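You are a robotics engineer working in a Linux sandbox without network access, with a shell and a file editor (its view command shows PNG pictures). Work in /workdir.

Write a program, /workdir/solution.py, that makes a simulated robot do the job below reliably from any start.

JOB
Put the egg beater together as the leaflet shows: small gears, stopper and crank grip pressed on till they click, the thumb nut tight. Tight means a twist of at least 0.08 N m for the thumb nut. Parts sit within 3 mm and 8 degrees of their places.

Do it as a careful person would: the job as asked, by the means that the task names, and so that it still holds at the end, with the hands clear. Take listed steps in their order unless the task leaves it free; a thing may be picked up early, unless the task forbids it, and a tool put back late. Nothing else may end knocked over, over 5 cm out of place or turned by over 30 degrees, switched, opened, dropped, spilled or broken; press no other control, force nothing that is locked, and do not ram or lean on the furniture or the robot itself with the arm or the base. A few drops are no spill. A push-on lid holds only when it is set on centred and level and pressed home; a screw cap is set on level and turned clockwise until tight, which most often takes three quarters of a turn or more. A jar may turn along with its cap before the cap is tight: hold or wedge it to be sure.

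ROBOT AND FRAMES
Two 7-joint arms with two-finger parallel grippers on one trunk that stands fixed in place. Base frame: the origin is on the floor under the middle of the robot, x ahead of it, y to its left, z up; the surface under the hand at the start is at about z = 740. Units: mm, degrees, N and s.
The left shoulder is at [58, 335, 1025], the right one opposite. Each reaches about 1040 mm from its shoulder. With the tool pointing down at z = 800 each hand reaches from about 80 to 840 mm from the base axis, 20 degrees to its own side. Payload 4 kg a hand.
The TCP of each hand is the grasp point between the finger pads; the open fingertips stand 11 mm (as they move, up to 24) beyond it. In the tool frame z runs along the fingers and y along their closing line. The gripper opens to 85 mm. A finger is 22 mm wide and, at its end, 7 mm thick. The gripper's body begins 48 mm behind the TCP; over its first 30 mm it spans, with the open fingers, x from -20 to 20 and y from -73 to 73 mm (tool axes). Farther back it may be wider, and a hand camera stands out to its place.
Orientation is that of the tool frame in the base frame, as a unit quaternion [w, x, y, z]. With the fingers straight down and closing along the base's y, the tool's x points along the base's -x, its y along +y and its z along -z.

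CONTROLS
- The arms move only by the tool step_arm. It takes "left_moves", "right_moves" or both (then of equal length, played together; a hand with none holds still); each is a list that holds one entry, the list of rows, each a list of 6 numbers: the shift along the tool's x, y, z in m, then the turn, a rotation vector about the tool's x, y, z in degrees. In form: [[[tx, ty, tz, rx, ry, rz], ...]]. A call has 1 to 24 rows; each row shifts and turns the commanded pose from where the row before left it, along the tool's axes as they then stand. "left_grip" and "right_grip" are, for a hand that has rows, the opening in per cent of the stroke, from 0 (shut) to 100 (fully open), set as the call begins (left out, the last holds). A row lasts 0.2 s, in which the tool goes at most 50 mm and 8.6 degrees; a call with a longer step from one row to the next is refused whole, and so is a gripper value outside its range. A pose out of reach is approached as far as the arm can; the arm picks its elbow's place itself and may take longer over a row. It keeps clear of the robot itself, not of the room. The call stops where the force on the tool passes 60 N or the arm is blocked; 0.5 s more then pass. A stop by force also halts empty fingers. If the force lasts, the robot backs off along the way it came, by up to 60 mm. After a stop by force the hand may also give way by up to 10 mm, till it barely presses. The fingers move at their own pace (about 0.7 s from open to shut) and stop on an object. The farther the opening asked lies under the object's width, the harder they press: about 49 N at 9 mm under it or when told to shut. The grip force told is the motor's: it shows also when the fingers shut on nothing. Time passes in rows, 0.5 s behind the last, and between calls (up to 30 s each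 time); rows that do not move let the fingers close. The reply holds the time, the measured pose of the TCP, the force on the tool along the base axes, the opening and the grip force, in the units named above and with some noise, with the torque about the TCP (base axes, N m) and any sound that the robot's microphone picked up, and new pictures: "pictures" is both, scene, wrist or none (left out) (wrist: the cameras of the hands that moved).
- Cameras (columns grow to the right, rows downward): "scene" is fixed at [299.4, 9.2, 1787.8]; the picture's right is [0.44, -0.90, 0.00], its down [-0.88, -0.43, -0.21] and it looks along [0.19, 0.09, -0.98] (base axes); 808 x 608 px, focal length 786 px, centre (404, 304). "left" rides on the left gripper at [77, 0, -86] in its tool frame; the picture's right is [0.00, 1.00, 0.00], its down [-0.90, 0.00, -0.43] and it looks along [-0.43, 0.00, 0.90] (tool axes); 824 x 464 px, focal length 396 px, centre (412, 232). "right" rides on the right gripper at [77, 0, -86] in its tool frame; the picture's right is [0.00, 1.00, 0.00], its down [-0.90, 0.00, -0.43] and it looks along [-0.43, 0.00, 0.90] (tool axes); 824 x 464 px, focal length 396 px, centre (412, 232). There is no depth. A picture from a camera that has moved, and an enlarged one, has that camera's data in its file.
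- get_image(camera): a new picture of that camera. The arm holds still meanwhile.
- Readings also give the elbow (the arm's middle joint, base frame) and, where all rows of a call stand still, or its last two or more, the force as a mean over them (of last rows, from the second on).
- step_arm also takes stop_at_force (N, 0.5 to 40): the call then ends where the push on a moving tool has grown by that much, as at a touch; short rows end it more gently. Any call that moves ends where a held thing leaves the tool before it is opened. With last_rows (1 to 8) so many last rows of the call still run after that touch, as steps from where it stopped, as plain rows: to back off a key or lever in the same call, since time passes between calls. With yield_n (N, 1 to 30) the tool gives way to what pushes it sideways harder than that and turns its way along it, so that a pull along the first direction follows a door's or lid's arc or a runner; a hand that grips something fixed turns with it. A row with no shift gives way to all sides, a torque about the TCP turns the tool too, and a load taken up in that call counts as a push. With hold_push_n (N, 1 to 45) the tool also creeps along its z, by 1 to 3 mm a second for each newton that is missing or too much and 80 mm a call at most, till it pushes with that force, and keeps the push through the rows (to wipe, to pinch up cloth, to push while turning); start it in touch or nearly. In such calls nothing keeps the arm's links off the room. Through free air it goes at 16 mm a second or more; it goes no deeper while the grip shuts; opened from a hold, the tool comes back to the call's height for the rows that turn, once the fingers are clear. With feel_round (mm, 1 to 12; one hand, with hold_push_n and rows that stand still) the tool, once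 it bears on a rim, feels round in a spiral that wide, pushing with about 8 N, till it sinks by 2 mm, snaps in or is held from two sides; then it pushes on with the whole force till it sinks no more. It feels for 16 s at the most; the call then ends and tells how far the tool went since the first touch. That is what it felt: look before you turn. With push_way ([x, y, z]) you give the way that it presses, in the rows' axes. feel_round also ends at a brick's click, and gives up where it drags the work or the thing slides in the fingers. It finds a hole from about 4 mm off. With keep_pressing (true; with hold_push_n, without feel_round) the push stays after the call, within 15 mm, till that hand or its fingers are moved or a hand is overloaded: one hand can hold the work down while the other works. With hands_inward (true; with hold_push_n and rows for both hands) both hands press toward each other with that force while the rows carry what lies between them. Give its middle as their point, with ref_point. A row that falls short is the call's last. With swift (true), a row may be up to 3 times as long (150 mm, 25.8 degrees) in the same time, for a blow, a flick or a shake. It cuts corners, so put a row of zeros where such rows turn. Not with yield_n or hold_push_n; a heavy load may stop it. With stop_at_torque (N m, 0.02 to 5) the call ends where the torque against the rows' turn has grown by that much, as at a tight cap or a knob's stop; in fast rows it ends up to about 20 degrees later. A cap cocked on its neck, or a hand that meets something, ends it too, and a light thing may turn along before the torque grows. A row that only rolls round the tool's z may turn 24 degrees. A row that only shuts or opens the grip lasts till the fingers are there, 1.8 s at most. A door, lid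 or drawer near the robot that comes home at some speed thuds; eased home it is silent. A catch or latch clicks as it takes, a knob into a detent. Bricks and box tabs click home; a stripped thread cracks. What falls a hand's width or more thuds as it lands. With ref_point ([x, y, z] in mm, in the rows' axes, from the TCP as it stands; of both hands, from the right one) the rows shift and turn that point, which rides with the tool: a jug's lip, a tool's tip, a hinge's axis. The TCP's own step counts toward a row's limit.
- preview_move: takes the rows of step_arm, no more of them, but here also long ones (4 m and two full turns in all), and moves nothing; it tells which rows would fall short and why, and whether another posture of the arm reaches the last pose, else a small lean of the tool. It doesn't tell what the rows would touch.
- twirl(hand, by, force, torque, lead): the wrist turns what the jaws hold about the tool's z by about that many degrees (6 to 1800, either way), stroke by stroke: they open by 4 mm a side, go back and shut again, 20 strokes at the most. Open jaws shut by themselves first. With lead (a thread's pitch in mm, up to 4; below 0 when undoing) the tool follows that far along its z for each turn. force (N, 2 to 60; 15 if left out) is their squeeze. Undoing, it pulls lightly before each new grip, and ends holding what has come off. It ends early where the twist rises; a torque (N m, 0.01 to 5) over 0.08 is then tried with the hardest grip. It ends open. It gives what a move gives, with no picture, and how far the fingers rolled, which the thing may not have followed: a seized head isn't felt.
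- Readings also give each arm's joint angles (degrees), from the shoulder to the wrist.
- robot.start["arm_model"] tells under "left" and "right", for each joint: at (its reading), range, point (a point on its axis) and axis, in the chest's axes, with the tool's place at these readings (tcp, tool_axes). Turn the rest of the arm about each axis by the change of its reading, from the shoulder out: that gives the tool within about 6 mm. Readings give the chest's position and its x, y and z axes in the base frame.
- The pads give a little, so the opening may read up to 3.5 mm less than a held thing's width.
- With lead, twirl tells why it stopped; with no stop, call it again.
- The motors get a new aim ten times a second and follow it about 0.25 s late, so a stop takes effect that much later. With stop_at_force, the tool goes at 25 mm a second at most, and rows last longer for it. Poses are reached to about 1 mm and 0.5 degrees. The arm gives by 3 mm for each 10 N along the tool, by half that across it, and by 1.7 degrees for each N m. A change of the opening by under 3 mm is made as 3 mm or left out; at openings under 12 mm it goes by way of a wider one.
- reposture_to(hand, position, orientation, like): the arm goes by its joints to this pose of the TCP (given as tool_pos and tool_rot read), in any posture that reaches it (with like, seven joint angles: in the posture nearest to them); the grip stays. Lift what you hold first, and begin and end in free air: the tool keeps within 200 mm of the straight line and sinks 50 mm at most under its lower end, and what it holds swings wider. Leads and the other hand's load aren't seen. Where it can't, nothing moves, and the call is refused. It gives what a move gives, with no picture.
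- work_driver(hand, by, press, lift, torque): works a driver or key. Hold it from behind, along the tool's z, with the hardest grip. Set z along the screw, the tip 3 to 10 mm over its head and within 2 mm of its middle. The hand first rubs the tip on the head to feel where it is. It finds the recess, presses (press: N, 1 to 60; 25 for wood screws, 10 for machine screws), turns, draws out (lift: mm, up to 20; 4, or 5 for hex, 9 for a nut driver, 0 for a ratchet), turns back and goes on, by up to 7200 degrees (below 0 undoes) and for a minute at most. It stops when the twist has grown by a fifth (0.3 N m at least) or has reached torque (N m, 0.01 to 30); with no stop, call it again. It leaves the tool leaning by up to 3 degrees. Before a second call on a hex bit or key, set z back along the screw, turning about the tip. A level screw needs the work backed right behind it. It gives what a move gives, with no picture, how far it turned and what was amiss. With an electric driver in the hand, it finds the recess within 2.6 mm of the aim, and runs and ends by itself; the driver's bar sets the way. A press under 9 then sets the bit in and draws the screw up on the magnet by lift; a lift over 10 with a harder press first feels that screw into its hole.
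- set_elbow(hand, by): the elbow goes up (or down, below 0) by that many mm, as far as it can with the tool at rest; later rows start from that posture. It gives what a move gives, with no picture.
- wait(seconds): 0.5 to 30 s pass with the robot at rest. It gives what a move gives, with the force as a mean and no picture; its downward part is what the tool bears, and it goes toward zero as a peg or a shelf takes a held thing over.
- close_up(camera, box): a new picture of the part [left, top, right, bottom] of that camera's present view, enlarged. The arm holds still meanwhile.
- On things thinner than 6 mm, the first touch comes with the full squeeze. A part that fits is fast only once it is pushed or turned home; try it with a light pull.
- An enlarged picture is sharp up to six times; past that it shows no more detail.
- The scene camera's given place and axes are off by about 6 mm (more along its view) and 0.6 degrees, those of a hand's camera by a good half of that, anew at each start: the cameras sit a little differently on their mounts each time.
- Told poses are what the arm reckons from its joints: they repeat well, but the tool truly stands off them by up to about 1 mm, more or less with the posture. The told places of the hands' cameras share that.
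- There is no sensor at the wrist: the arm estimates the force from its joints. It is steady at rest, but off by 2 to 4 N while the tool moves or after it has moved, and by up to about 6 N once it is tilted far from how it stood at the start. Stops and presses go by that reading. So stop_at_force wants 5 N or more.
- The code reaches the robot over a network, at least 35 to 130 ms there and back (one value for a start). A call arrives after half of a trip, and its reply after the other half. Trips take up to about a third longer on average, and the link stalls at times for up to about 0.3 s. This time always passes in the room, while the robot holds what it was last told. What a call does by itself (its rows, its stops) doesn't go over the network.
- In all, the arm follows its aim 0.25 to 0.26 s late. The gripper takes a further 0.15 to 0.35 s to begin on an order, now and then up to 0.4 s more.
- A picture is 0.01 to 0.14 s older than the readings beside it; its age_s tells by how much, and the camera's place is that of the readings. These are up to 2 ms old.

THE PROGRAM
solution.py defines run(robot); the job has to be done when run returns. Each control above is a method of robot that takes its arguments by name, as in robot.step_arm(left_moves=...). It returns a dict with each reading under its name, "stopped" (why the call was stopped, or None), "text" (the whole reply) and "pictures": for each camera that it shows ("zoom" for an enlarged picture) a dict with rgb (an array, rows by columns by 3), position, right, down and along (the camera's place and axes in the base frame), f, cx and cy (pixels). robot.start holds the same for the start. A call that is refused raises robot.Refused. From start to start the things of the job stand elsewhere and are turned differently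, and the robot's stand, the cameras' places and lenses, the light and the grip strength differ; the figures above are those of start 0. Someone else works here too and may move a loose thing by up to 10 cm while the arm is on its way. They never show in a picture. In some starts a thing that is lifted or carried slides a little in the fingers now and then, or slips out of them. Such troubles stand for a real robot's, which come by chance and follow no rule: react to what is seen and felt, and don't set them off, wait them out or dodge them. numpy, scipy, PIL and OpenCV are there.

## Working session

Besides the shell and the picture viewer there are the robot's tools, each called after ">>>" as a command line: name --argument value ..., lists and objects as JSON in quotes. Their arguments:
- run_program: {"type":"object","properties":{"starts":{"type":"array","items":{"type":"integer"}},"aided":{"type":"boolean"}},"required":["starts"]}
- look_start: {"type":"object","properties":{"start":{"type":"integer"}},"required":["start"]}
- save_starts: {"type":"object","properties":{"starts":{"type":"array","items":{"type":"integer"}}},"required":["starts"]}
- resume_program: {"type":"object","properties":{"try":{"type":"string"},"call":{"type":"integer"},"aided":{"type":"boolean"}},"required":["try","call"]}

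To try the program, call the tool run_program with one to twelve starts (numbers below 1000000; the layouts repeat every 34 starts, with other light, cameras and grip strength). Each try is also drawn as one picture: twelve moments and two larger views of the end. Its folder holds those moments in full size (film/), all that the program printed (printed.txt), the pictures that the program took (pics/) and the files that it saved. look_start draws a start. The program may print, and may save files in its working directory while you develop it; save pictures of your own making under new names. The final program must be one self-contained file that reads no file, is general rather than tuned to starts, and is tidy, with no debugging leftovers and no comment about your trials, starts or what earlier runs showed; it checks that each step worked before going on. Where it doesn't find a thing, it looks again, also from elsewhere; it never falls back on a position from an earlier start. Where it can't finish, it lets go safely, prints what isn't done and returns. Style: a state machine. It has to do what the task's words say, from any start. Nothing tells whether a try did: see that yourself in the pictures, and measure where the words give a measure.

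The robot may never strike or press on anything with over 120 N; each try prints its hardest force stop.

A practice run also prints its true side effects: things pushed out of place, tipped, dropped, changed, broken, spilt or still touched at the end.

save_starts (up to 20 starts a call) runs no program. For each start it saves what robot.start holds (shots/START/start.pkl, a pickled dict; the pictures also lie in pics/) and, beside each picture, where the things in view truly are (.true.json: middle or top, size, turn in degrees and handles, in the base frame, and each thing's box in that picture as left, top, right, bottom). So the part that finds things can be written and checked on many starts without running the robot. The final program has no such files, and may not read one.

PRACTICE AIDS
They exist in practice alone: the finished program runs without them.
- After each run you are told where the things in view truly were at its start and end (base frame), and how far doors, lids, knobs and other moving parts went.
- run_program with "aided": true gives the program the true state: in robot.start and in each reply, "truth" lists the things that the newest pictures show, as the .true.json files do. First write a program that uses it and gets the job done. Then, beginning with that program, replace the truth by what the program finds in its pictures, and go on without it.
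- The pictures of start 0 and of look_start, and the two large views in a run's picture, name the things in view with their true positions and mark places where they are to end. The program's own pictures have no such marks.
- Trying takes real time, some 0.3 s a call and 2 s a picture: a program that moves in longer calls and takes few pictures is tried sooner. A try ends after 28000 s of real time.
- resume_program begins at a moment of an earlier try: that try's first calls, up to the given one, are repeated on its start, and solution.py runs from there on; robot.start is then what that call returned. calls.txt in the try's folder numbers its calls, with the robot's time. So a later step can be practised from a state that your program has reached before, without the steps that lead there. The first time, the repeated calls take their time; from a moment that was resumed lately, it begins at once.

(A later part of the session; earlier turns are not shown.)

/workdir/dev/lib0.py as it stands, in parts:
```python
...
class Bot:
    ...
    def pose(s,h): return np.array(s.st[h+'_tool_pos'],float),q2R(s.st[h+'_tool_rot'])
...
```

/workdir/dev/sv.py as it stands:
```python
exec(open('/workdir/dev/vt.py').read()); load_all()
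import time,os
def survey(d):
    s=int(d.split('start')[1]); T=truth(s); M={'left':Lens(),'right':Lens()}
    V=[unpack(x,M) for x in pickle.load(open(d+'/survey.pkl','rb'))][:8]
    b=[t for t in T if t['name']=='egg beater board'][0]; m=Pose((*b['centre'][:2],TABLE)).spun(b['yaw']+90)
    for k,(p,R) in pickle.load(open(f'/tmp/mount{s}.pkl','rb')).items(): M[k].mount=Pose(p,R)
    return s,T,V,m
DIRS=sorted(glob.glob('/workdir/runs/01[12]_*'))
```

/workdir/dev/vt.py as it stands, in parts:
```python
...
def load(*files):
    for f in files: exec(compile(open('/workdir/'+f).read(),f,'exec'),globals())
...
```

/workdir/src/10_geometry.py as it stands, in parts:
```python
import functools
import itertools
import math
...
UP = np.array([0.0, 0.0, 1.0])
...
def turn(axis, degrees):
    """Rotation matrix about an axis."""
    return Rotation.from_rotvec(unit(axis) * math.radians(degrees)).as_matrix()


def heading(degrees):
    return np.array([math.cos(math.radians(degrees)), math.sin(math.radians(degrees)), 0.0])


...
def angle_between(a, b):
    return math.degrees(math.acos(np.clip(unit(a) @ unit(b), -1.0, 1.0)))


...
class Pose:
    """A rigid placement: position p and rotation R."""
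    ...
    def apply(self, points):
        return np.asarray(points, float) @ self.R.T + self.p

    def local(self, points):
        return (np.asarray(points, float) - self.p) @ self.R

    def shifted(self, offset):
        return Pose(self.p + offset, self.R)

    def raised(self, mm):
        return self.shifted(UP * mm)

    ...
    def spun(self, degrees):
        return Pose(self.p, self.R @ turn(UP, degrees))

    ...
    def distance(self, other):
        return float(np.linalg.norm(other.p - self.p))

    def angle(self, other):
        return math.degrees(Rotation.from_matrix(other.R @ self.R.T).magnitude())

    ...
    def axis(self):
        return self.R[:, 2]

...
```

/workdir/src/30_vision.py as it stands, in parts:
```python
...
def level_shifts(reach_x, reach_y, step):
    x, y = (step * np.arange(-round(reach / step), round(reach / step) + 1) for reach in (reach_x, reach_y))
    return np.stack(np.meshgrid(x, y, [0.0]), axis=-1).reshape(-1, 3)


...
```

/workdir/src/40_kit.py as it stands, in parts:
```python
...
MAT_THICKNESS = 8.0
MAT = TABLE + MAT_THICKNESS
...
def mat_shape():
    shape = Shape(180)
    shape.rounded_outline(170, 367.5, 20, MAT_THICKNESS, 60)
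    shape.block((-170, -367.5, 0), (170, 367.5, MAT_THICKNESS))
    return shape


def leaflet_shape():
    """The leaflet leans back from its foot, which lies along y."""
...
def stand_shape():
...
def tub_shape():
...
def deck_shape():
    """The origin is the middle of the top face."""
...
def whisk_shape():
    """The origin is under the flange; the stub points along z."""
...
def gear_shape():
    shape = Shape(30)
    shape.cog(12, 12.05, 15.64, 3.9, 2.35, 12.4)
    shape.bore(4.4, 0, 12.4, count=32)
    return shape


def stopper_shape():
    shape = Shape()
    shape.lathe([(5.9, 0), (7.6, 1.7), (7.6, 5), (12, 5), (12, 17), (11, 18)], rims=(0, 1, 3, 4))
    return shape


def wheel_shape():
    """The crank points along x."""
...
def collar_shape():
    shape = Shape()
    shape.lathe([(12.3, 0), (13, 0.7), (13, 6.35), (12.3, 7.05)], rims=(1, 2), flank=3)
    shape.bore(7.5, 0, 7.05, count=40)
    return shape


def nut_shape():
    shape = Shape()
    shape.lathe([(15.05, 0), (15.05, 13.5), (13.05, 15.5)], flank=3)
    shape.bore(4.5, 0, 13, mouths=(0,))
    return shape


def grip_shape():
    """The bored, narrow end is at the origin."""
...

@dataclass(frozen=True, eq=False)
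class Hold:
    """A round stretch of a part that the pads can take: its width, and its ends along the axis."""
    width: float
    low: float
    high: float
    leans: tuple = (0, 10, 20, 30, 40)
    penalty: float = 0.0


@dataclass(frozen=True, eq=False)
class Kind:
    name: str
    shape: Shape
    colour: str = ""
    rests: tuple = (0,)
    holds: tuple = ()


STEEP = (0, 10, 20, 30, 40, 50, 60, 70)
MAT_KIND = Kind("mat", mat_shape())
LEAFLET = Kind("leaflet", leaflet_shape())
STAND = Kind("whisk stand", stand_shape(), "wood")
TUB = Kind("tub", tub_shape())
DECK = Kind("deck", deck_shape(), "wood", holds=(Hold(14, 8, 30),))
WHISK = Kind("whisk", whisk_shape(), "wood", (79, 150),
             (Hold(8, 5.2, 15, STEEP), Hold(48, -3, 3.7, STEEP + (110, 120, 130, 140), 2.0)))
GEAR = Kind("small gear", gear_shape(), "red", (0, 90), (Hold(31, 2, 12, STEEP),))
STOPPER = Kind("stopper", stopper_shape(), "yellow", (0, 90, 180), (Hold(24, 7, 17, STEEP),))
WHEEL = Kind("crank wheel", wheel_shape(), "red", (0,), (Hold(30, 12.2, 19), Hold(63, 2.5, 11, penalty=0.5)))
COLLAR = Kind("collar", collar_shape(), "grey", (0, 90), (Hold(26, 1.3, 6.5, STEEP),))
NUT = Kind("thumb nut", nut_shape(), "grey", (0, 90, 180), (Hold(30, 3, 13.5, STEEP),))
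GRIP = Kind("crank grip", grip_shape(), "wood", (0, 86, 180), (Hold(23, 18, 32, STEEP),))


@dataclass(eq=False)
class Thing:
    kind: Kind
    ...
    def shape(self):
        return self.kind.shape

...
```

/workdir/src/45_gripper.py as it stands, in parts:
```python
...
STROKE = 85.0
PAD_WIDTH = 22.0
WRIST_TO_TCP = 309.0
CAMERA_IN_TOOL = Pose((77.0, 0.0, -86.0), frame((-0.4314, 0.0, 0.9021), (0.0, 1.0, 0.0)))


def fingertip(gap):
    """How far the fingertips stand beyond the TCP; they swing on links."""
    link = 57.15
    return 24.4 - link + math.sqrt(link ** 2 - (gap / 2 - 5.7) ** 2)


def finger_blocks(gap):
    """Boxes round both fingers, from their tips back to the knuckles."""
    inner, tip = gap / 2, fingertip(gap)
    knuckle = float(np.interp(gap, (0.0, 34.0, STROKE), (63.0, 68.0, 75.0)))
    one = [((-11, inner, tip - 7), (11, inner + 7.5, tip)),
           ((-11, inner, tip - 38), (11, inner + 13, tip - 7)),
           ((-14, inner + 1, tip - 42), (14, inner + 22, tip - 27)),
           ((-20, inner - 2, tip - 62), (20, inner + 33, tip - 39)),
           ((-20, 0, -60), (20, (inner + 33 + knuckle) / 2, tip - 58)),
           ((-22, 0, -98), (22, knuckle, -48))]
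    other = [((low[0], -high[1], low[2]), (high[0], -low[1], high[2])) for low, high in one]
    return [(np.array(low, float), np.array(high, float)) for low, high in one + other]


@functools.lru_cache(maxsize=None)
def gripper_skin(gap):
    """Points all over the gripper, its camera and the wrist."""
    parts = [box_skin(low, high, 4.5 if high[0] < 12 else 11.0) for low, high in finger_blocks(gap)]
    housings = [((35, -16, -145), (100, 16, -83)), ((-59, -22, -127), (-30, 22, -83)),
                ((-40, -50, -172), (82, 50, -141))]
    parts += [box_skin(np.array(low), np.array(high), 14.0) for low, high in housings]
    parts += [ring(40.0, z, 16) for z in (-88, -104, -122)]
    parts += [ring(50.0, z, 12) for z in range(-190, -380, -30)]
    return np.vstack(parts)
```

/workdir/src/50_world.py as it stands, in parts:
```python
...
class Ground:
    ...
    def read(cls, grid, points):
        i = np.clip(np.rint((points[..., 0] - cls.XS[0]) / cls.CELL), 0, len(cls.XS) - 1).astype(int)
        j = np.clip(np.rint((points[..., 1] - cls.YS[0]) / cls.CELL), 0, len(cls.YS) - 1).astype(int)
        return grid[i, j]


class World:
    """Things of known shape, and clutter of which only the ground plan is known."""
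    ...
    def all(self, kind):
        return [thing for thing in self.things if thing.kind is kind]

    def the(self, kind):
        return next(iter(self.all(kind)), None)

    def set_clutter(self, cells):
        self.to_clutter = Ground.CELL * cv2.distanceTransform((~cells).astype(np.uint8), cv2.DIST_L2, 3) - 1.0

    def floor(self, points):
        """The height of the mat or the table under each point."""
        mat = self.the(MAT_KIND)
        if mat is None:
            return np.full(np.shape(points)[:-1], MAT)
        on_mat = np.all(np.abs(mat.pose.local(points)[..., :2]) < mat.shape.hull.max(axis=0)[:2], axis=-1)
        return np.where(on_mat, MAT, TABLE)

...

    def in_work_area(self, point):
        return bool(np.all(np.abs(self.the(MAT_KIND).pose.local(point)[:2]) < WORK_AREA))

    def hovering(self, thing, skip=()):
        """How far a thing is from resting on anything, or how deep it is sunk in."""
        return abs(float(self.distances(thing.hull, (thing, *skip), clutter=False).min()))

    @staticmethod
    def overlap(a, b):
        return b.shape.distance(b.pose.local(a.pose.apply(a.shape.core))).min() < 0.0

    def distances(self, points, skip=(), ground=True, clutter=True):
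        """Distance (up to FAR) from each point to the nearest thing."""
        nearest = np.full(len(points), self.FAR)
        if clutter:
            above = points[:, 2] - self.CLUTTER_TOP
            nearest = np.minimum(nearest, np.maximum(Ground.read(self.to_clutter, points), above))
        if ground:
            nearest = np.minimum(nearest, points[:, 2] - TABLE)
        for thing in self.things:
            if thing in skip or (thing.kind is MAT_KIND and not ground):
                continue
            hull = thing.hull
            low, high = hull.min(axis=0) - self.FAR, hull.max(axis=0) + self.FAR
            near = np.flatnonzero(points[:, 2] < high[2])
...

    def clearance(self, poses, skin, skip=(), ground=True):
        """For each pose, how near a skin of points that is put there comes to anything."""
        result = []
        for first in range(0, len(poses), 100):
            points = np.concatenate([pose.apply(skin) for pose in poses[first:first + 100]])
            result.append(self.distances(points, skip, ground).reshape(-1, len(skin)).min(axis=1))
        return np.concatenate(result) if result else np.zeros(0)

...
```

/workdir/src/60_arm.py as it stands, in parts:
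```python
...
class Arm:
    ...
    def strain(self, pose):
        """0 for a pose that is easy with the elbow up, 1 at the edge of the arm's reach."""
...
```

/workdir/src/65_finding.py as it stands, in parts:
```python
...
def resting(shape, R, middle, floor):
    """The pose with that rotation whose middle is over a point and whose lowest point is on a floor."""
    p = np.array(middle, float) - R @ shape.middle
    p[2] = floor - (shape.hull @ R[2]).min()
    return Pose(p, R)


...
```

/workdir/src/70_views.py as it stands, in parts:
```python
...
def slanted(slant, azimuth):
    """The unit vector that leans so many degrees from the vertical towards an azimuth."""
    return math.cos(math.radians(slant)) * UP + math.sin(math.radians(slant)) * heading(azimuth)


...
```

```bash
cd /workdir
python3 - <<'EOF'
p='/workdir/src/45_gripper.py'
s=open(p).read()
s=s.replace('''def finger_blocks(gap):
    """Boxes round both fingers, from their tips back to the knuckles."""
    inner, tip = gap / 2, fingertip(gap)
    knuckle = float(np.interp(gap, (0.0, 34.0, STROKE), (63.0, 68.0, 75.0)))
    one = [((-11, inner, tip - 7), (11, inner + 7.5, tip)),
           ((-11, inner, tip - 38), (11, inner + 13, tip - 7)),
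           ((-14, inner + 1, tip - 42), (14, inner + 22, tip - 27)),
           ((-20, inner - 2, tip - 62), (20, inner + 33, tip - 39)),
           ((-20, 0, -60), (20, (inner + 33 + knuckle) / 2, tip - 58)),
''','''def finger_blocks(gap, play=0.0):
    """Boxes round both fingers, from their tips back to the knuckles, as they open from gap by play."""
    inner, outer, tip = gap / 2, (gap + play) / 2, fingertip(gap)
    knuckle = float(np.interp(gap + play, (0.0, 34.0, STROKE), (63.0, 68.0, 75.0)))
    one = [((-11, inner, tip - 7), (11, outer + 7.5, tip)),
           ((-11, inner, tip - 38), (11, outer + 13, tip - 7)),
           ((-14, inner + 1, tip - 42), (14, outer + 22, tip - 27)),
           ((-20, inner - 2, tip - 62), (20, outer + 33, tip - 39)),
           ((-20, 0, -60), (20, (outer + 33 + knuckle) / 2, tip - 58)),
''')
s=s.replace("def gripper_skin(gap):","def gripper_skin(gap, play=0.0):").replace('''for low, high in finger_blocks(gap)]
    housings''','''for low, high in finger_blocks(gap, play)]
    housings''')
s=s.replace("WRIST_TO_TCP = 309.0\n","WRIST_TO_TCP = 309.0\nFINGERS_DOWN = np.diag([-1.0, 1.0, -1.0])\n")
open(p,'w').write(s)
p='/workdir/src/40_kit.py'
s=open(p).read()
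a=s.index('@dataclass(frozen=True, eq=False)\nclass Hold'); b=s.index('@dataclass(eq=False)\nclass Thing')
s=s[:a]+'''@dataclass(frozen=True, eq=False)
class Hold:
    """A round stretch of a part that the pads can take, coming down its axis or (inverted) up it."""
    width: float
    depths: tuple
    steepest: int = 70
    penalty: float = 0.0
    inverted: bool = False


@dataclass(frozen=True, eq=False)
class Kind:
    name: str
    shape: Shape
    colour: str = ""
    rests: tuple = (0,)
    holds: tuple = ()


MAT_KIND = Kind("mat", mat_shape())
LEAFLET = Kind("leaflet", leaflet_shape())
STAND = Kind("whisk stand", stand_shape())
TUB = Kind("tub", tub_shape())
DECK = Kind("deck", deck_shape(), "wood", (0,), (Hold(14, (8,), 40),))
WHISK = Kind("whisk", whisk_shape(), "wood", (79,),
             (Hold(8, (5.2,)), Hold(48, (-4,), penalty=3.0), Hold(48, (7.5,), penalty=3.0, inverted=True)))
GEAR = Kind("small gear", gear_shape(), "red", (0,), (Hold(31, (2, 5)),))
STOPPER = Kind("stopper", stopper_shape(), "yellow", (0, 90),
               (Hold(24, (7, 10)), Hold(24, (15, 12), penalty=1.0, inverted=True)))
WHEEL = Kind("crank wheel", wheel_shape(), "red", (0,), (Hold(30, (12.2,), 30), Hold(63, (2.5, 5), 40, 0.6)))
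COLLAR = Kind("collar", collar_shape(), "grey", (0,), (Hold(26, (1.3, 2.6)),))
NUT = Kind("thumb nut", nut_shape(), "grey", (0, 90), (Hold(30, (3, 6)), Hold(30, (12, 9), penalty=1.0, inverted=True)))
GRIP = Kind("crank grip", grip_shape(), "wood", (86, 0),
            (Hold(23, (16, 21)), Hold(23, (32,), penalty=1.0, inverted=True)))


'''+s[b:]
open(p,'w').write(s)
EOF
cat > src/75_planning.py <<'EOF'


# ---------------------------------------------------------------------------
# Choosing how to take a part and set it down
# ---------------------------------------------------------------------------

SPINS = np.arange(0, 360, 15)
PLAY = 10.0
STAND_OFF = 45.0


def backed(tool, mm):
    return tool.shifted(-mm * tool.axis)


@dataclass(frozen=True)
class Grasp:
    """A way of holding a part: the tool leans about its closing line, and the pads reach to a depth."""
    hold: Hold
    lean: int
    depth: float

    @functools.cached_property
    def cost(self):
        return self.hold.penalty + abs(self.lean) / 30 + 0.5 * self.hold.depths.index(self.depth)

    @functools.cached_property
    def tools(self):
        """The tool's pose in the part's frame for each of SPINS; None where it would foul the part."""
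        R = turn((0, 1, 0), self.lean) @ FINGERS_DOWN
        side = 1.0 if self.lean <= 0 else -1.0
        corner = R @ (side * PAD_WIDTH / 2, 0.0, fingertip(self.hold.width))
        aside = float(np.interp(abs(self.lean), (0, 20, 45, 70), (11, 5, 0, -5)))
        flip = turn((1, 0, 0), 180 if self.hold.inverted else 0)
        tool = Pose(UP * self.depth + flip @ (np.array([-side * aside, 0.0, 0.0]) - corner), flip @ R)
        return [Pose(R=turn(UP, spin)) @ tool for spin in SPINS]

    @property
    def skin(self):
        return gripper_skin(self.hold.width, PLAY)


@functools.lru_cache(maxsize=None)
def grasps(kind):
    """Every grasp of a part, the plainest first, each with the spins at which it stays clear of the part."""
    result = []
    for hold in kind.holds:
        skin = gripper_skin(hold.width + 3, PLAY - 3)
        for lean, depth in itertools.product(range(-hold.steepest, hold.steepest + 1, 10), hold.depths):
            grasp = Grasp(hold, lean, depth)
            tools = grasp.tools if kind.shape.spin_period == 360 else grasp.tools[:1]
            clear = [min(kind.shape.distance(backed(tool, mm).apply(skin)).min() for mm in (0, 15)) > 1.0
                     for tool in tools]
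            if any(clear):
                result.append((grasp, np.resize(clear, len(SPINS))))
    return sorted(result, key=lambda item: item[0].cost)


def rate_tools(arm, tools, skin, skip, rise=0.0):
    """What it costs to bring the tool to each of some poses and away again; inf where it can't be done."""
    costs = np.full(len(tools), np.inf)
    strains = np.array([arm.strain(tool) if tool.axis[2] < -0.25 else np.inf for tool in tools])
    for k in np.flatnonzero(strains < 1.0):
        strains[k] = max(strains[k], arm.strain(backed(tools[k], STAND_OFF)), arm.strain(tools[k].raised(rise)))
    able = np.flatnonzero(strains < 1.0)
    able = able[arm.world.clearance([tools[k] for k in able], skin, skip) > 0.4]
    near = [pose for k in able for pose in (tools[k].raised(6), backed(tools[k], 15).raised(2),
                                            backed(tools[k], 30), backed(tools[k], STAND_OFF))]
    for k, room in zip(able, arm.world.clearance(near, skin, skip).reshape(-1, 4).min(axis=1)):
        if room > 1.0:
            costs[k] = (1.5 * strains[k] ** 2 + (angle_between(tools[k].axis, -UP) / 45) ** 2
                        + 0.3 * max(0.0, 7.0 - room))
    return costs


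@dataclass
class Plan:
    """One arm takes a part with a grasp, moves it out along a way, and sets it down at a goal."""
    cost: float
    arm: Arm
    grasp: Grasp
    tool: Pose
    way_out: np.ndarray
    goal: Pose


class Planner:
    """Plans for one part as it lies."""

    def __init__(self, thing, arms, banned=()):
        self.thing, self.arms, self.banned = thing, arms, banned
        self.pick_costs, self.ways_out = {}, {}

    def picks(self, arm, grasp, clear):
        if (arm, grasp) not in self.pick_costs:
            tools = [self.thing.pose @ tool for tool in grasp.tools]
            costs = np.where(clear, rate_tools(arm, tools, grasp.skin, (self.thing,), 80.0), np.inf)
            for k, tool in enumerate(tools):
                costs[k] += 2.0 * sum(arm is other and tool.angle(pose) < 25 for other, pose in self.banned)
            self.pick_costs[arm, grasp] = costs
        return self.pick_costs[arm, grasp]

    def way_out(self, arm, grasp, k):
        """A shift that frees the part without catching on anything, or None."""
        if (grasp, k) not in self.ways_out:
            tool, world, skip = self.thing.pose @ grasp.tools[k], arm.world, (self.thing,)
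            ways = [UP, -tool.axis] + [slanted(slant, a) for slant in (30, 60, 85) for a in range(0, 360, 45)]
            self.ways_out[grasp, k] = None
            for way in ways:
                shifts = [way * mm for mm in (5, 12, 25, 45)] + [way * 45 + UP * mm for mm in (20, 45, 70)]
                if (world.clearance([self.thing.pose.shifted(s) for s in shifts], self.thing.shape.hull, skip).min() > -1.5
                        and world.clearance([tool.shifted(s) for s in shifts], grasp.skin, skip).min() > 1.0):
                    self.ways_out[grasp, k] = way * 45
                    break
        return self.ways_out[grasp, k]

    def to(self, goal, period, rise, limit=np.inf):
        """The cheapest plan that brings the part to a goal, spun by any multiple of period."""
        best = None
        allowed = (SPINS[None] - SPINS[:, None]) % period == 0
        for (grasp, clear), arm in itertools.product(grasps(self.thing.kind), self.arms):
            if grasp.cost >= limit:
                break
            picks = self.picks(arm, grasp, clear)
            if grasp.cost + picks.min() >= limit:
                continue
            places = rate_tools(arm, [goal @ tool for tool in grasp.tools], grasp.skin, (self.thing,), rise)
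            totals = np.where(allowed, grasp.cost + picks[:, None] + places[None], np.inf)
            for k in np.argsort(totals.min(axis=1)):
                j = int(totals[k].argmin())
                if totals[k, j] >= limit:
                    break
                way = self.way_out(arm, grasp, k)
                cost = np.inf if way is None else totals[k, j] + angle_between(way, UP) / 60
                if cost < limit:
                    limit = cost
                    best = Plan(cost, arm, grasp, grasp.tools[k], way, goal.spun(SPINS[j] - SPINS[k]))
        return best

    def by_way_of_mat(self, goal, period, rise, limit=np.inf):
        """The first half of the cheapest plan that lays the part on the mat and takes it anew."""
        best, kind = None, self.thing.kind
        world = self.arms[0].world
        for spot in free_spots(world, self.thing, (self.thing.pose.p + goal.p) / 2):
            for tilt in kind.rests:
                for azimuth in range(0, 360, 45) if tilt else (0,):
                    rest = resting(kind.shape, turn(heading(azimuth), tilt), spot, MAT)
                    first = self.to(rest, 15, 40.0, limit)
                    if first is not None:
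                        with world.supposing(self.thing, first.goal):
                            second = Planner(self.thing, self.arms).to(goal, period, rise, limit - first.cost)
                        if second is not None:
                            best, limit = first, first.cost + second.cost
            if best is not None:
                break
        return best


def free_spots(world, thing, near):
    """A few roomy places on the mat, well apart, those that are handy for both arms first."""
    places = world.the(MAT_KIND).pose.apply(level_shifts(130, 320, 15) + UP * MAT_THICKNESS)
    room = np.full(len(places), 120.0)
    for other in world.things:
        if other is not thing and other.kind is not MAT_KIND:
            room = np.minimum(room, other.shape.distance(other.pose.local(places + 10 * UP)))
    worth = room - 0.15 * np.linalg.norm(places - near, axis=1) - 0.15 * np.linalg.norm(places - (520, 0, MAT), axis=1)
    worth[room < thing.shape.radius + 10.0] = -np.inf
    spots = []
    while len(spots) < 4 and np.isfinite(worth.max()):
        spots.append(places[worth.argmax()])
        worth[np.linalg.norm(places - spots[-1], axis=1) < 110] = -np.inf
    return spots
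EOF
python3 - <<'EOF'
p='/workdir/src/50_world.py'
s=open(p).read()
s=s.replace('''    def set_clutter(''','''    @staticmethod
    @contextlib.contextmanager
    def supposing(thing, pose):
        real, thing.pose = thing.pose, pose
        try:
            yield
        finally:
            thing.pose = real

    def set_clutter(''')
open(p,'w').write(s)
p='/workdir/src/10_geometry.py'
s=open(p).read()
s=s.replace("import functools\n","import contextlib\nimport functools\n")
open(p,'w').write(s)
EOF
cat > dev/pl.py <<'EOF'
exec(open('/workdir/dev/sv.py').read())
KINDS={k.name:k for k in (MAT_KIND,LEAFLET,STAND,TUB,DECK,WHISK,GEAR,STOPPER,WHEEL,COLLAR,NUT,GRIP)}
class FakeRobot:
    def __init__(s,n): s.start=pickle.load(open(f'/workdir/shots/{n%34}/start.pkl','rb'))
EOF
cat > /tmp/t.py <<'EOF'
exec(open('/workdir/dev/pl.py').read())
SEATS=[(WHISK,Pose((44,0,0)),15,80),(WHISK,Pose((-44,0,0)),15,80),(GEAR,Pose((44,0,4)).spun(15),30,30),(GEAR,Pose((-44,0,4)).spun(15),30,30),(STOPPER,Pose((69,-40,-5)),15,30),(WHEEL,Pose((0,0,4)),360,50),(COLLAR,Pose((0,0,23)),15,30),(NUT,Pose((0,0,30)),15,30),(GRIP,Pose((58,0,22)),15,30)]
for f in sorted(glob.glob('/tmp/world*.pkl'))[int(sys.argv[1])::2]:
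    s=int(f[10:-4]); w=World(); w.things=[Thing(KINDS[n],Pose(p,R)) for n,p,R in pickle.load(open(f,'rb'))]
    rb=FakeRobot(s); arms=[Arm(rb,x,w) for x in('left','right')]; out=f'{s}'; done=[]; t0=time.time()
    for kind,seat,period,rise in [(DECK,None,180,40)]+SEATS:
        goal=w.the(TUB).pose.raised(85) if kind is DECK else w.the(DECK).pose@seat
        th=[t for t in w.all(kind) if t not in done][0]; P=Planner(th,arms); p=P.to(goal,period,rise); tag=''
        if p is None or p.cost>6:
            q=P.by_way_of_mat(goal,period,rise,np.inf if p is None else p.cost-1)
            if q: tag='R'; p=q
        out+=f' | {kind.name[-4:]} '+('NONE' if p is None else f"{tag}{p.arm.side[0]}{p.grasp.lean}{'*' if p.grasp.hold.penalty else ''} {p.cost:.1f}"+('' if p.way_out[2]>44 else 'w'))
        th.pose=p.goal if p and not tag else goal; done.append(th)
    print(out,f't{time.time()-t0:.0f}',flush=True)
EOF
export OMP_NUM_THREADS=1 OPENBLAS_NUM_THREADS=1; (timeout 550 python3 /tmp/t.py 0 > /tmp/o0 2>&1 & timeout 550 python3 /tmp/t.py 1 >/tmp/o1 2>&1; wait); cat /tmp/o0 /tmp/o1
```

```text
11 | deck r-20 1.5 | hisk r-30 2.7 | hisk NONE | gear r-40 3.4 | gear r-20 1.9 | pper r20 1.7 | heel l-30 2.7 | llar r-20 1.3 |  nut r20 1.1 | grip NONE t22
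38 | deck l-10 0.5 | hisk Rr-60* 6.4 | hisk l-40 3.3 | gear r0 0.3 | gear l0 0.4 | pper NONE | heel l0 0.8 | llar l10 1.1 |  nut r0 0.3 | grip NONE t9
44 | deck l0 0.0 | hisk r0 0.3 | hisk l-30 2.7 | gear r-10 1.1 | gear NONE | pper l0 0.0 | heel l0 0.0 | llar r-10 0.8 |  nut l0 0.2 | grip r-60 4.3 t5
51 | deck l0 0.0 | hisk NONE | hisk r-50 4.9 | gear NONE | gear r0 0.0 | pper r0 0.1 | heel r-10 0.5 | llar l-10 0.7 |  nut l0 0.1 | grip NONE t4
57 | deck l0 0.0 | hisk r-70 8.6 | hisk NONE | gear l-10 0.7 | gear r0 0.0 | pper l0 0.0 | heel r0 0.1 | llar l0 0.4 |  nut r0 0.0 | grip NONE t25
60 | deck l-10 0.9 | hisk NONE | hisk r-40 3.0 | gear r10 0.5 | gear l-10 0.8 | pper r-10 0.4 | heel r0 0.0 | llar r-10 0.7 |  nut r0 0.0 | grip NONE t4
65 | deck l0 0.0 | hisk r0 0.0 | hisk l50 6.7w | gear NONE | gear l20 0.9 | pper l0 0.0 | heel r0 0.1 | llar r0 0.5 |  nut l0 0.1 | grip NONE t6
34 | deck l0 0.0 | hisk NONE | hisk l-30 2.4 | gear l0 0.1 | gear r0 0.5 | pper l0 0.2 | heel r0 0.0 | llar r0 0.3 |  nut l0 0.4 | grip l-10 2.7 t7
39 | deck l0 0.0 | hisk r-10 0.5 | hisk l-40 2.8 | gear l0 0.0 | gear l-10 0.4 | pper r-10 1.4 | heel r0 0.6 | llar l0 0.2 |  nut l0 0.0 | grip NONE t4
50 | deck l-20 1.3 | hisk NONE | hisk NONE | gear r0 0.0 | gear r-10 0.6 | pper r0 0.0 | heel r0 0.1 | llar r-10 1.0 |  nut r0 0.2 | grip NONE t5
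56 | deck l-10 0.4 | hisk r70 5.2 | hisk NONE | gear r-20 2.5 | gear r20 1.4 | pper r0 0.2 | heel l-10 0.5 | llar l-10 1.0 |  nut l-10 0.4 | grip NONE t5
59 | deck l0 0.4 | hisk r-30 3.1 | hisk Rr70* 6.6 | gear r-30 2.1 | gear r-10 0.4 | pper r20 2.3 | heel l0 0.4 | llar l-10 0.7 |  nut r-10 0.9 | grip NONE t10
62 | deck l20 1.1 | hisk r-50 3.5 | hisk l-40 3.1 | gear r-20 1.1 | gear l10 0.9 | pper r-10 0.9 | heel r10 1.0 | llar r-10 1.1 |  nut r10 0.8 | grip NONE t9
```

```bash
cd /workdir; python3 - <<'EOF'
p='/workdir/src/40_kit.py'
s=open(p).read()
a=s.index('@dataclass(frozen=True, eq=False)\nclass Hold'); b=s.index('@dataclass(eq=False)\nclass Thing')
s=s[:a]+'''@dataclass(frozen=True, eq=False)
class Hold:
    """A round stretch of a part that the pads can take. They come along the axis to one of some depths."""
    width: float
    span: tuple
    depths: tuple
    steepest: int = 70
    penalty: float = 0.0
    from_below: bool = False


@dataclass(frozen=True, eq=False)
class Kind:
    """A sort of thing; rests are the tilts at which it lies by itself on a flat top."""
    name: str
    shape: Shape
    colour: str = ""
    rests: tuple = (0,)
    holds: tuple = ()


MAT_KIND = Kind("mat", mat_shape())
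LEAFLET = Kind("leaflet", leaflet_shape())
STAND = Kind("whisk stand", stand_shape())
TUB = Kind("tub", tub_shape())
DECK = Kind("deck", deck_shape(), "wood", (0,), (Hold(14, (4, 30), (8,), 40),))
WHISK = Kind("whisk", whisk_shape(), "wood", (79,),
             (Hold(8, (4, 15), (5.2,)),
              Hold(48, (0, 3.7), (-5,), penalty=3.0),
              Hold(48, (0, 3.7), (8.5,), penalty=3.0, from_below=True)))
GEAR = Kind("small gear", gear_shape(), "red", (0,), (Hold(31, (0, 12), (2, 5)),))
STOPPER = Kind("stopper", stopper_shape(), "yellow", (0, 90),
               (Hold(24, (5, 17), (6.6, 10)), Hold(24, (5, 17), (16, 13), penalty=1.0, from_below=True)))
WHEEL = Kind("crank wheel", wheel_shape(), "red", (0,),
             (Hold(30, (11, 19), (12.2,), 40), Hold(63, (0, 11), (2.5, 5), 40, 0.6)))
COLLAR = Kind("collar", collar_shape(), "grey", (0,), (Hold(26, (0.7, 6.4), (1.3, 2.6)),))
NUT = Kind("thumb nut", nut_shape(), "grey", (0, 90),
           (Hold(30, (0, 13.5), (3, 6)), Hold(30, (0, 13.5), (12, 9), penalty=1.0, from_below=True)))
GRIP = Kind("crank grip", grip_shape(), "wood", (86, 0),
            (Hold(23, (28, 32), (16, 21)), Hold(23, (20, 28), (32.5,), penalty=1.0, from_below=True)))


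'''+s[b:]
open(p,'w').write(s)
p='/workdir/src/75_planning.py'
s=open(p).read()
a=s.index('@dataclass(frozen=True)\nclass Grasp'); b=s.index('def rate_tools')
s=s[:a]+'''class Grasp:
    """A way of holding a part. The tool leans about its closing line, and the pads' leading corner goes to a depth.

    A shallow grasp keeps the pads within the part's girth, so that they clear the top that it lies on.
    """

    def __init__(self, kind, hold, lean, depth, shallow):
        self.hold, self.lean = hold, lean
        self.skin = gripper_skin(hold.width, PLAY)
        tip, side = fingertip(hold.width), 1.0 if lean <= 0 else -1.0
        aside = float(np.interp(abs(lean), (0, 20, 45, 70), (11, 5, 0, -5)))
        if shallow:
            aside = max(aside, PAD_WIDTH * math.cos(math.radians(lean)) - hold.width / 2 + 1.5)
        R = turn((0, 1, 0), lean) @ FINGERS_DOWN
        corner = R @ (side * PAD_WIDTH / 2, 0.0, tip)
        flip = turn((1, 0, 0), 180 if hold.from_below else 0)
        tool = Pose(UP * depth + flip @ (np.array([-side * aside, 0.0, 0.0]) - corner), flip @ R)
        self.tools = [Pose(R=turn(UP, spin)) @ tool for spin in SPINS]

        across, _, along = tool.local(UP * np.linspace(*hold.span, 12)[:, None]).T
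        bite = float(np.minimum(PAD_WIDTH / 2 - np.abs(across), tip - along).max())
        self.cost = hold.penalty + abs(lean) / 30 + 0.3 * max(0.0, 6.0 - bite) + 0.1 * shallow + 0.1 * (lean < 0)

        skin = gripper_skin(hold.width + 3, PLAY - 3)
        tools = self.tools if kind.shape.spin_period == 360 else self.tools[:1]
        gaps = [min(kind.shape.distance(backed(t, mm).apply(skin)).min() for mm in (0, 15)) for t in tools]
        self.usable = np.resize(np.array(gaps) > 1.0, len(SPINS)) & (bite > 2.2)


@functools.lru_cache(maxsize=None)
def grasps(kind):
    """Every grasp of a part, the plainest first."""
    result = [Grasp(kind, hold, lean, depth, shallow)
              for hold in kind.holds for lean in range(-hold.steepest, hold.steepest + 1, 10)
              for depth in hold.depths for shallow in {False, abs(lean) >= 20 and 20 < hold.width < 32}]
    return sorted((grasp for grasp in result if grasp.usable.any()), key=lambda grasp: grasp.cost)


'''+s[b:]
s=s.replace("def picks(self, arm, grasp, clear):","def picks(self, arm, grasp):").replace("np.where(clear, rate_tools","np.where(grasp.usable, rate_tools").replace("for (grasp, clear), arm in","for grasp, arm in").replace("self.picks(arm, grasp, clear)","self.picks(arm, grasp)")
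s=s.replace('''        self.thing, self.arms, self.banned = thing, arms, banned
''','''        self.thing, self.arms, self.banned = thing, arms, banned
        self.world = arms[0].world
        hull = thing.hull
        self.pose = thing.pose.raised(float(np.clip((self.world.floor(hull) - hull[:, 2]).max(), 0.0, 2.0)))
''')
s=s.replace("tools = [self.thing.pose @ tool for tool in grasp.tools]","tools = [self.pose @ tool for tool in grasp.tools]")
a=s.index("    def way_out("); b=s.index("    def to(")
s=s[:a]+'''    @functools.cached_property
    def exits(self):
        """The ways along which the part itself can come free."""
        def room(shifts):
            poses = [self.pose.shifted(shift) for shift in shifts]
            return self.world.clearance(poses, self.thing.shape.hull, (self.thing,), clutter=False).min()
        least = min(room([np.zeros(3)]), 0.0) - 1.0
        ways = [UP] + [slanted(slant, azimuth) for slant in (30, 60, 85) for azimuth in range(0, 360, 45)]
        return [way for way in ways if room(exit_shifts(way)) > least]

    def way_out(self, grasp, k):
        """The steepest exit that the gripper can follow too, or None."""
        if (grasp, k) not in self.ways_out:
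            tool = self.pose @ grasp.tools[k]
            self.ways_out[grasp, k] = next(
                (way for way in self.exits if self.world.clearance(
                    [tool.shifted(shift) for shift in exit_shifts(way)], grasp.skin, (self.thing,)).min() > 0.5), None)
        return self.ways_out[grasp, k]

'''+s[b:]
s=s.replace("self.way_out(arm, grasp, k)","self.way_out(grasp, k)")
s=s.replace('''        best, kind = None, self.thing.kind
        world = self.arms[0].world
''','''        best, kind, world = None, self.thing.kind, self.world
''')
s=s.replace('''class Grasp:''','''def exit_shifts(way):
    return [way * mm for mm in (5, 12, 25, STAND_OFF)] + [way * STAND_OFF + UP * mm for mm in (20, 45, 70)]


class Grasp:''')
open(p,'w').write(s)
p='/workdir/src/50_world.py'
s=open(p).read()
s=s.replace("def clearance(self, poses, skin, skip=(), ground=True):","def clearance(self, poses, skin, skip=(), clutter=True):").replace("self.distances(points, skip, ground).reshape","self.distances(points, skip, clutter=clutter).reshape")
open(p,'w').write(s)
EOF
sed -i 's/p.way_out\[2\]>44/p.way_out[2]>.99/' /tmp/t.py
sed -i "s/^    rb=FakeRobot(s);/    for t in w.things[5:]: t.pose=t.pose.raised(max(0,(w.floor(t.hull)-t.hull[:,2]).max()))\n    rb=FakeRobot(s);/" /tmp/t.py; cp /tmp/t.py dev/t_plan.py
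export OMP_NUM_THREADS=1 OPENBLAS_NUM_THREADS=1; (timeout 550 python3 /tmp/t.py 0 > /tmp/o0 2>&1 & timeout 550 python3 /tmp/t.py 1 >/tmp/o1 2>&1; wait); cat /tmp/o0 /tmp/o1
```

```text
11 | deck r20 1.5 | hisk r30 2.7 | hisk Rr70* 5.8 | gear r40 3.2 | gear r20 1.5 | pper r20 1.7 | heel l30 3.2 | llar r10 2.2 |  nut r20 1.1 | grip NONE t20
38 | deck l10 0.5 | hisk Rr-60* 6.6 | hisk l40 3.3 | gear r0 0.3 | gear l0 0.3 | pper l-30 3.2 | heel l0 0.8 | llar l10 1.8 |  nut r0 0.3 | grip r-50 3.8 t10
44 | deck l0 0.0 | hisk r0 0.3 | hisk l30 2.7 | gear r0 0.1 | gear NONE | pper l0 0.0 | heel l0 0.0 | llar r0 0.8 |  nut l0 0.2 | grip l20 2.3 t6
51 | deck l0 0.0 | hisk NONE | hisk r50 4.9 | gear NONE | gear r0 0.0 | pper r0 0.1 | heel r0 0.6 | llar l0 0.6 |  nut l0 0.1 | grip r-30 3.2 t6
57 | deck l0 0.0 | hisk r70 8.6 | hisk l50 3.6 | gear l10 0.7 | gear r0 0.0 | pper l0 0.0 | heel r0 0.1 | llar l0 0.5 |  nut r0 0.0 | grip NONE t9
60 | deck l10 0.9 | hisk NONE | hisk r40 3.0 | gear r10 0.5 | gear l10 0.8 | pper r10 0.4 | heel r0 0.0 | llar r10 1.4 |  nut r0 0.0 | grip NONE t5
65 | deck l0 0.0 | hisk r0 0.0 | hisk l30 5.3 | gear l-70 6.0 | gear l-10 0.7 | pper l0 0.0 | heel r0 0.1 | llar r0 0.8 |  nut l0 0.1 | grip NONE t5
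34 | deck l0 0.0 | hisk NONE | hisk l30 2.4 | gear l0 0.1 | gear r0 0.0 | pper l0 0.2 | heel r0 0.0 | llar r0 0.5 |  nut l0 0.4 | grip l-20 2.4 t8
39 | deck l0 0.0 | hisk r10 0.5 | hisk l40 2.8 | gear l0 0.0 | gear l0 0.1 | pper r10 1.1 | heel r0 0.6 | llar l0 0.5 |  nut l0 0.0 | grip NONE t4
50 | deck l20 1.3 | hisk NONE | hisk NONE | gear r0 0.0 | gear r10 0.5 | pper r0 0.0 | heel r0 0.1 | llar r10 1.7 |  nut r0 0.2 | grip l-30 5.6w t5
56 | deck l10 0.4 | hisk r70 5.2 | hisk l50 6.5 | gear r20 2.3 | gear r20 1.3 | pper r0 0.2 | heel l0 0.5 | llar l10 1.7 |  nut l10 0.4 | grip l40 3.6 t8
59 | deck l0 0.4 | hisk r-30 3.2 | hisk Rr70* 6.6 | gear r-30 2.2 | gear r10 0.4 | pper r0 0.2 | heel l0 0.4 | llar r0 1.1 |  nut r10 0.9 | grip l-30 3.4 t10
62 | deck l20 1.1 | hisk r-50 3.6 | hisk l-40 3.2 | gear r20 1.0 | gear l10 0.9 | pper r10 0.9 | heel r10 1.2 | llar r10 1.8 |  nut r10 0.8 | grip NONE t10
```

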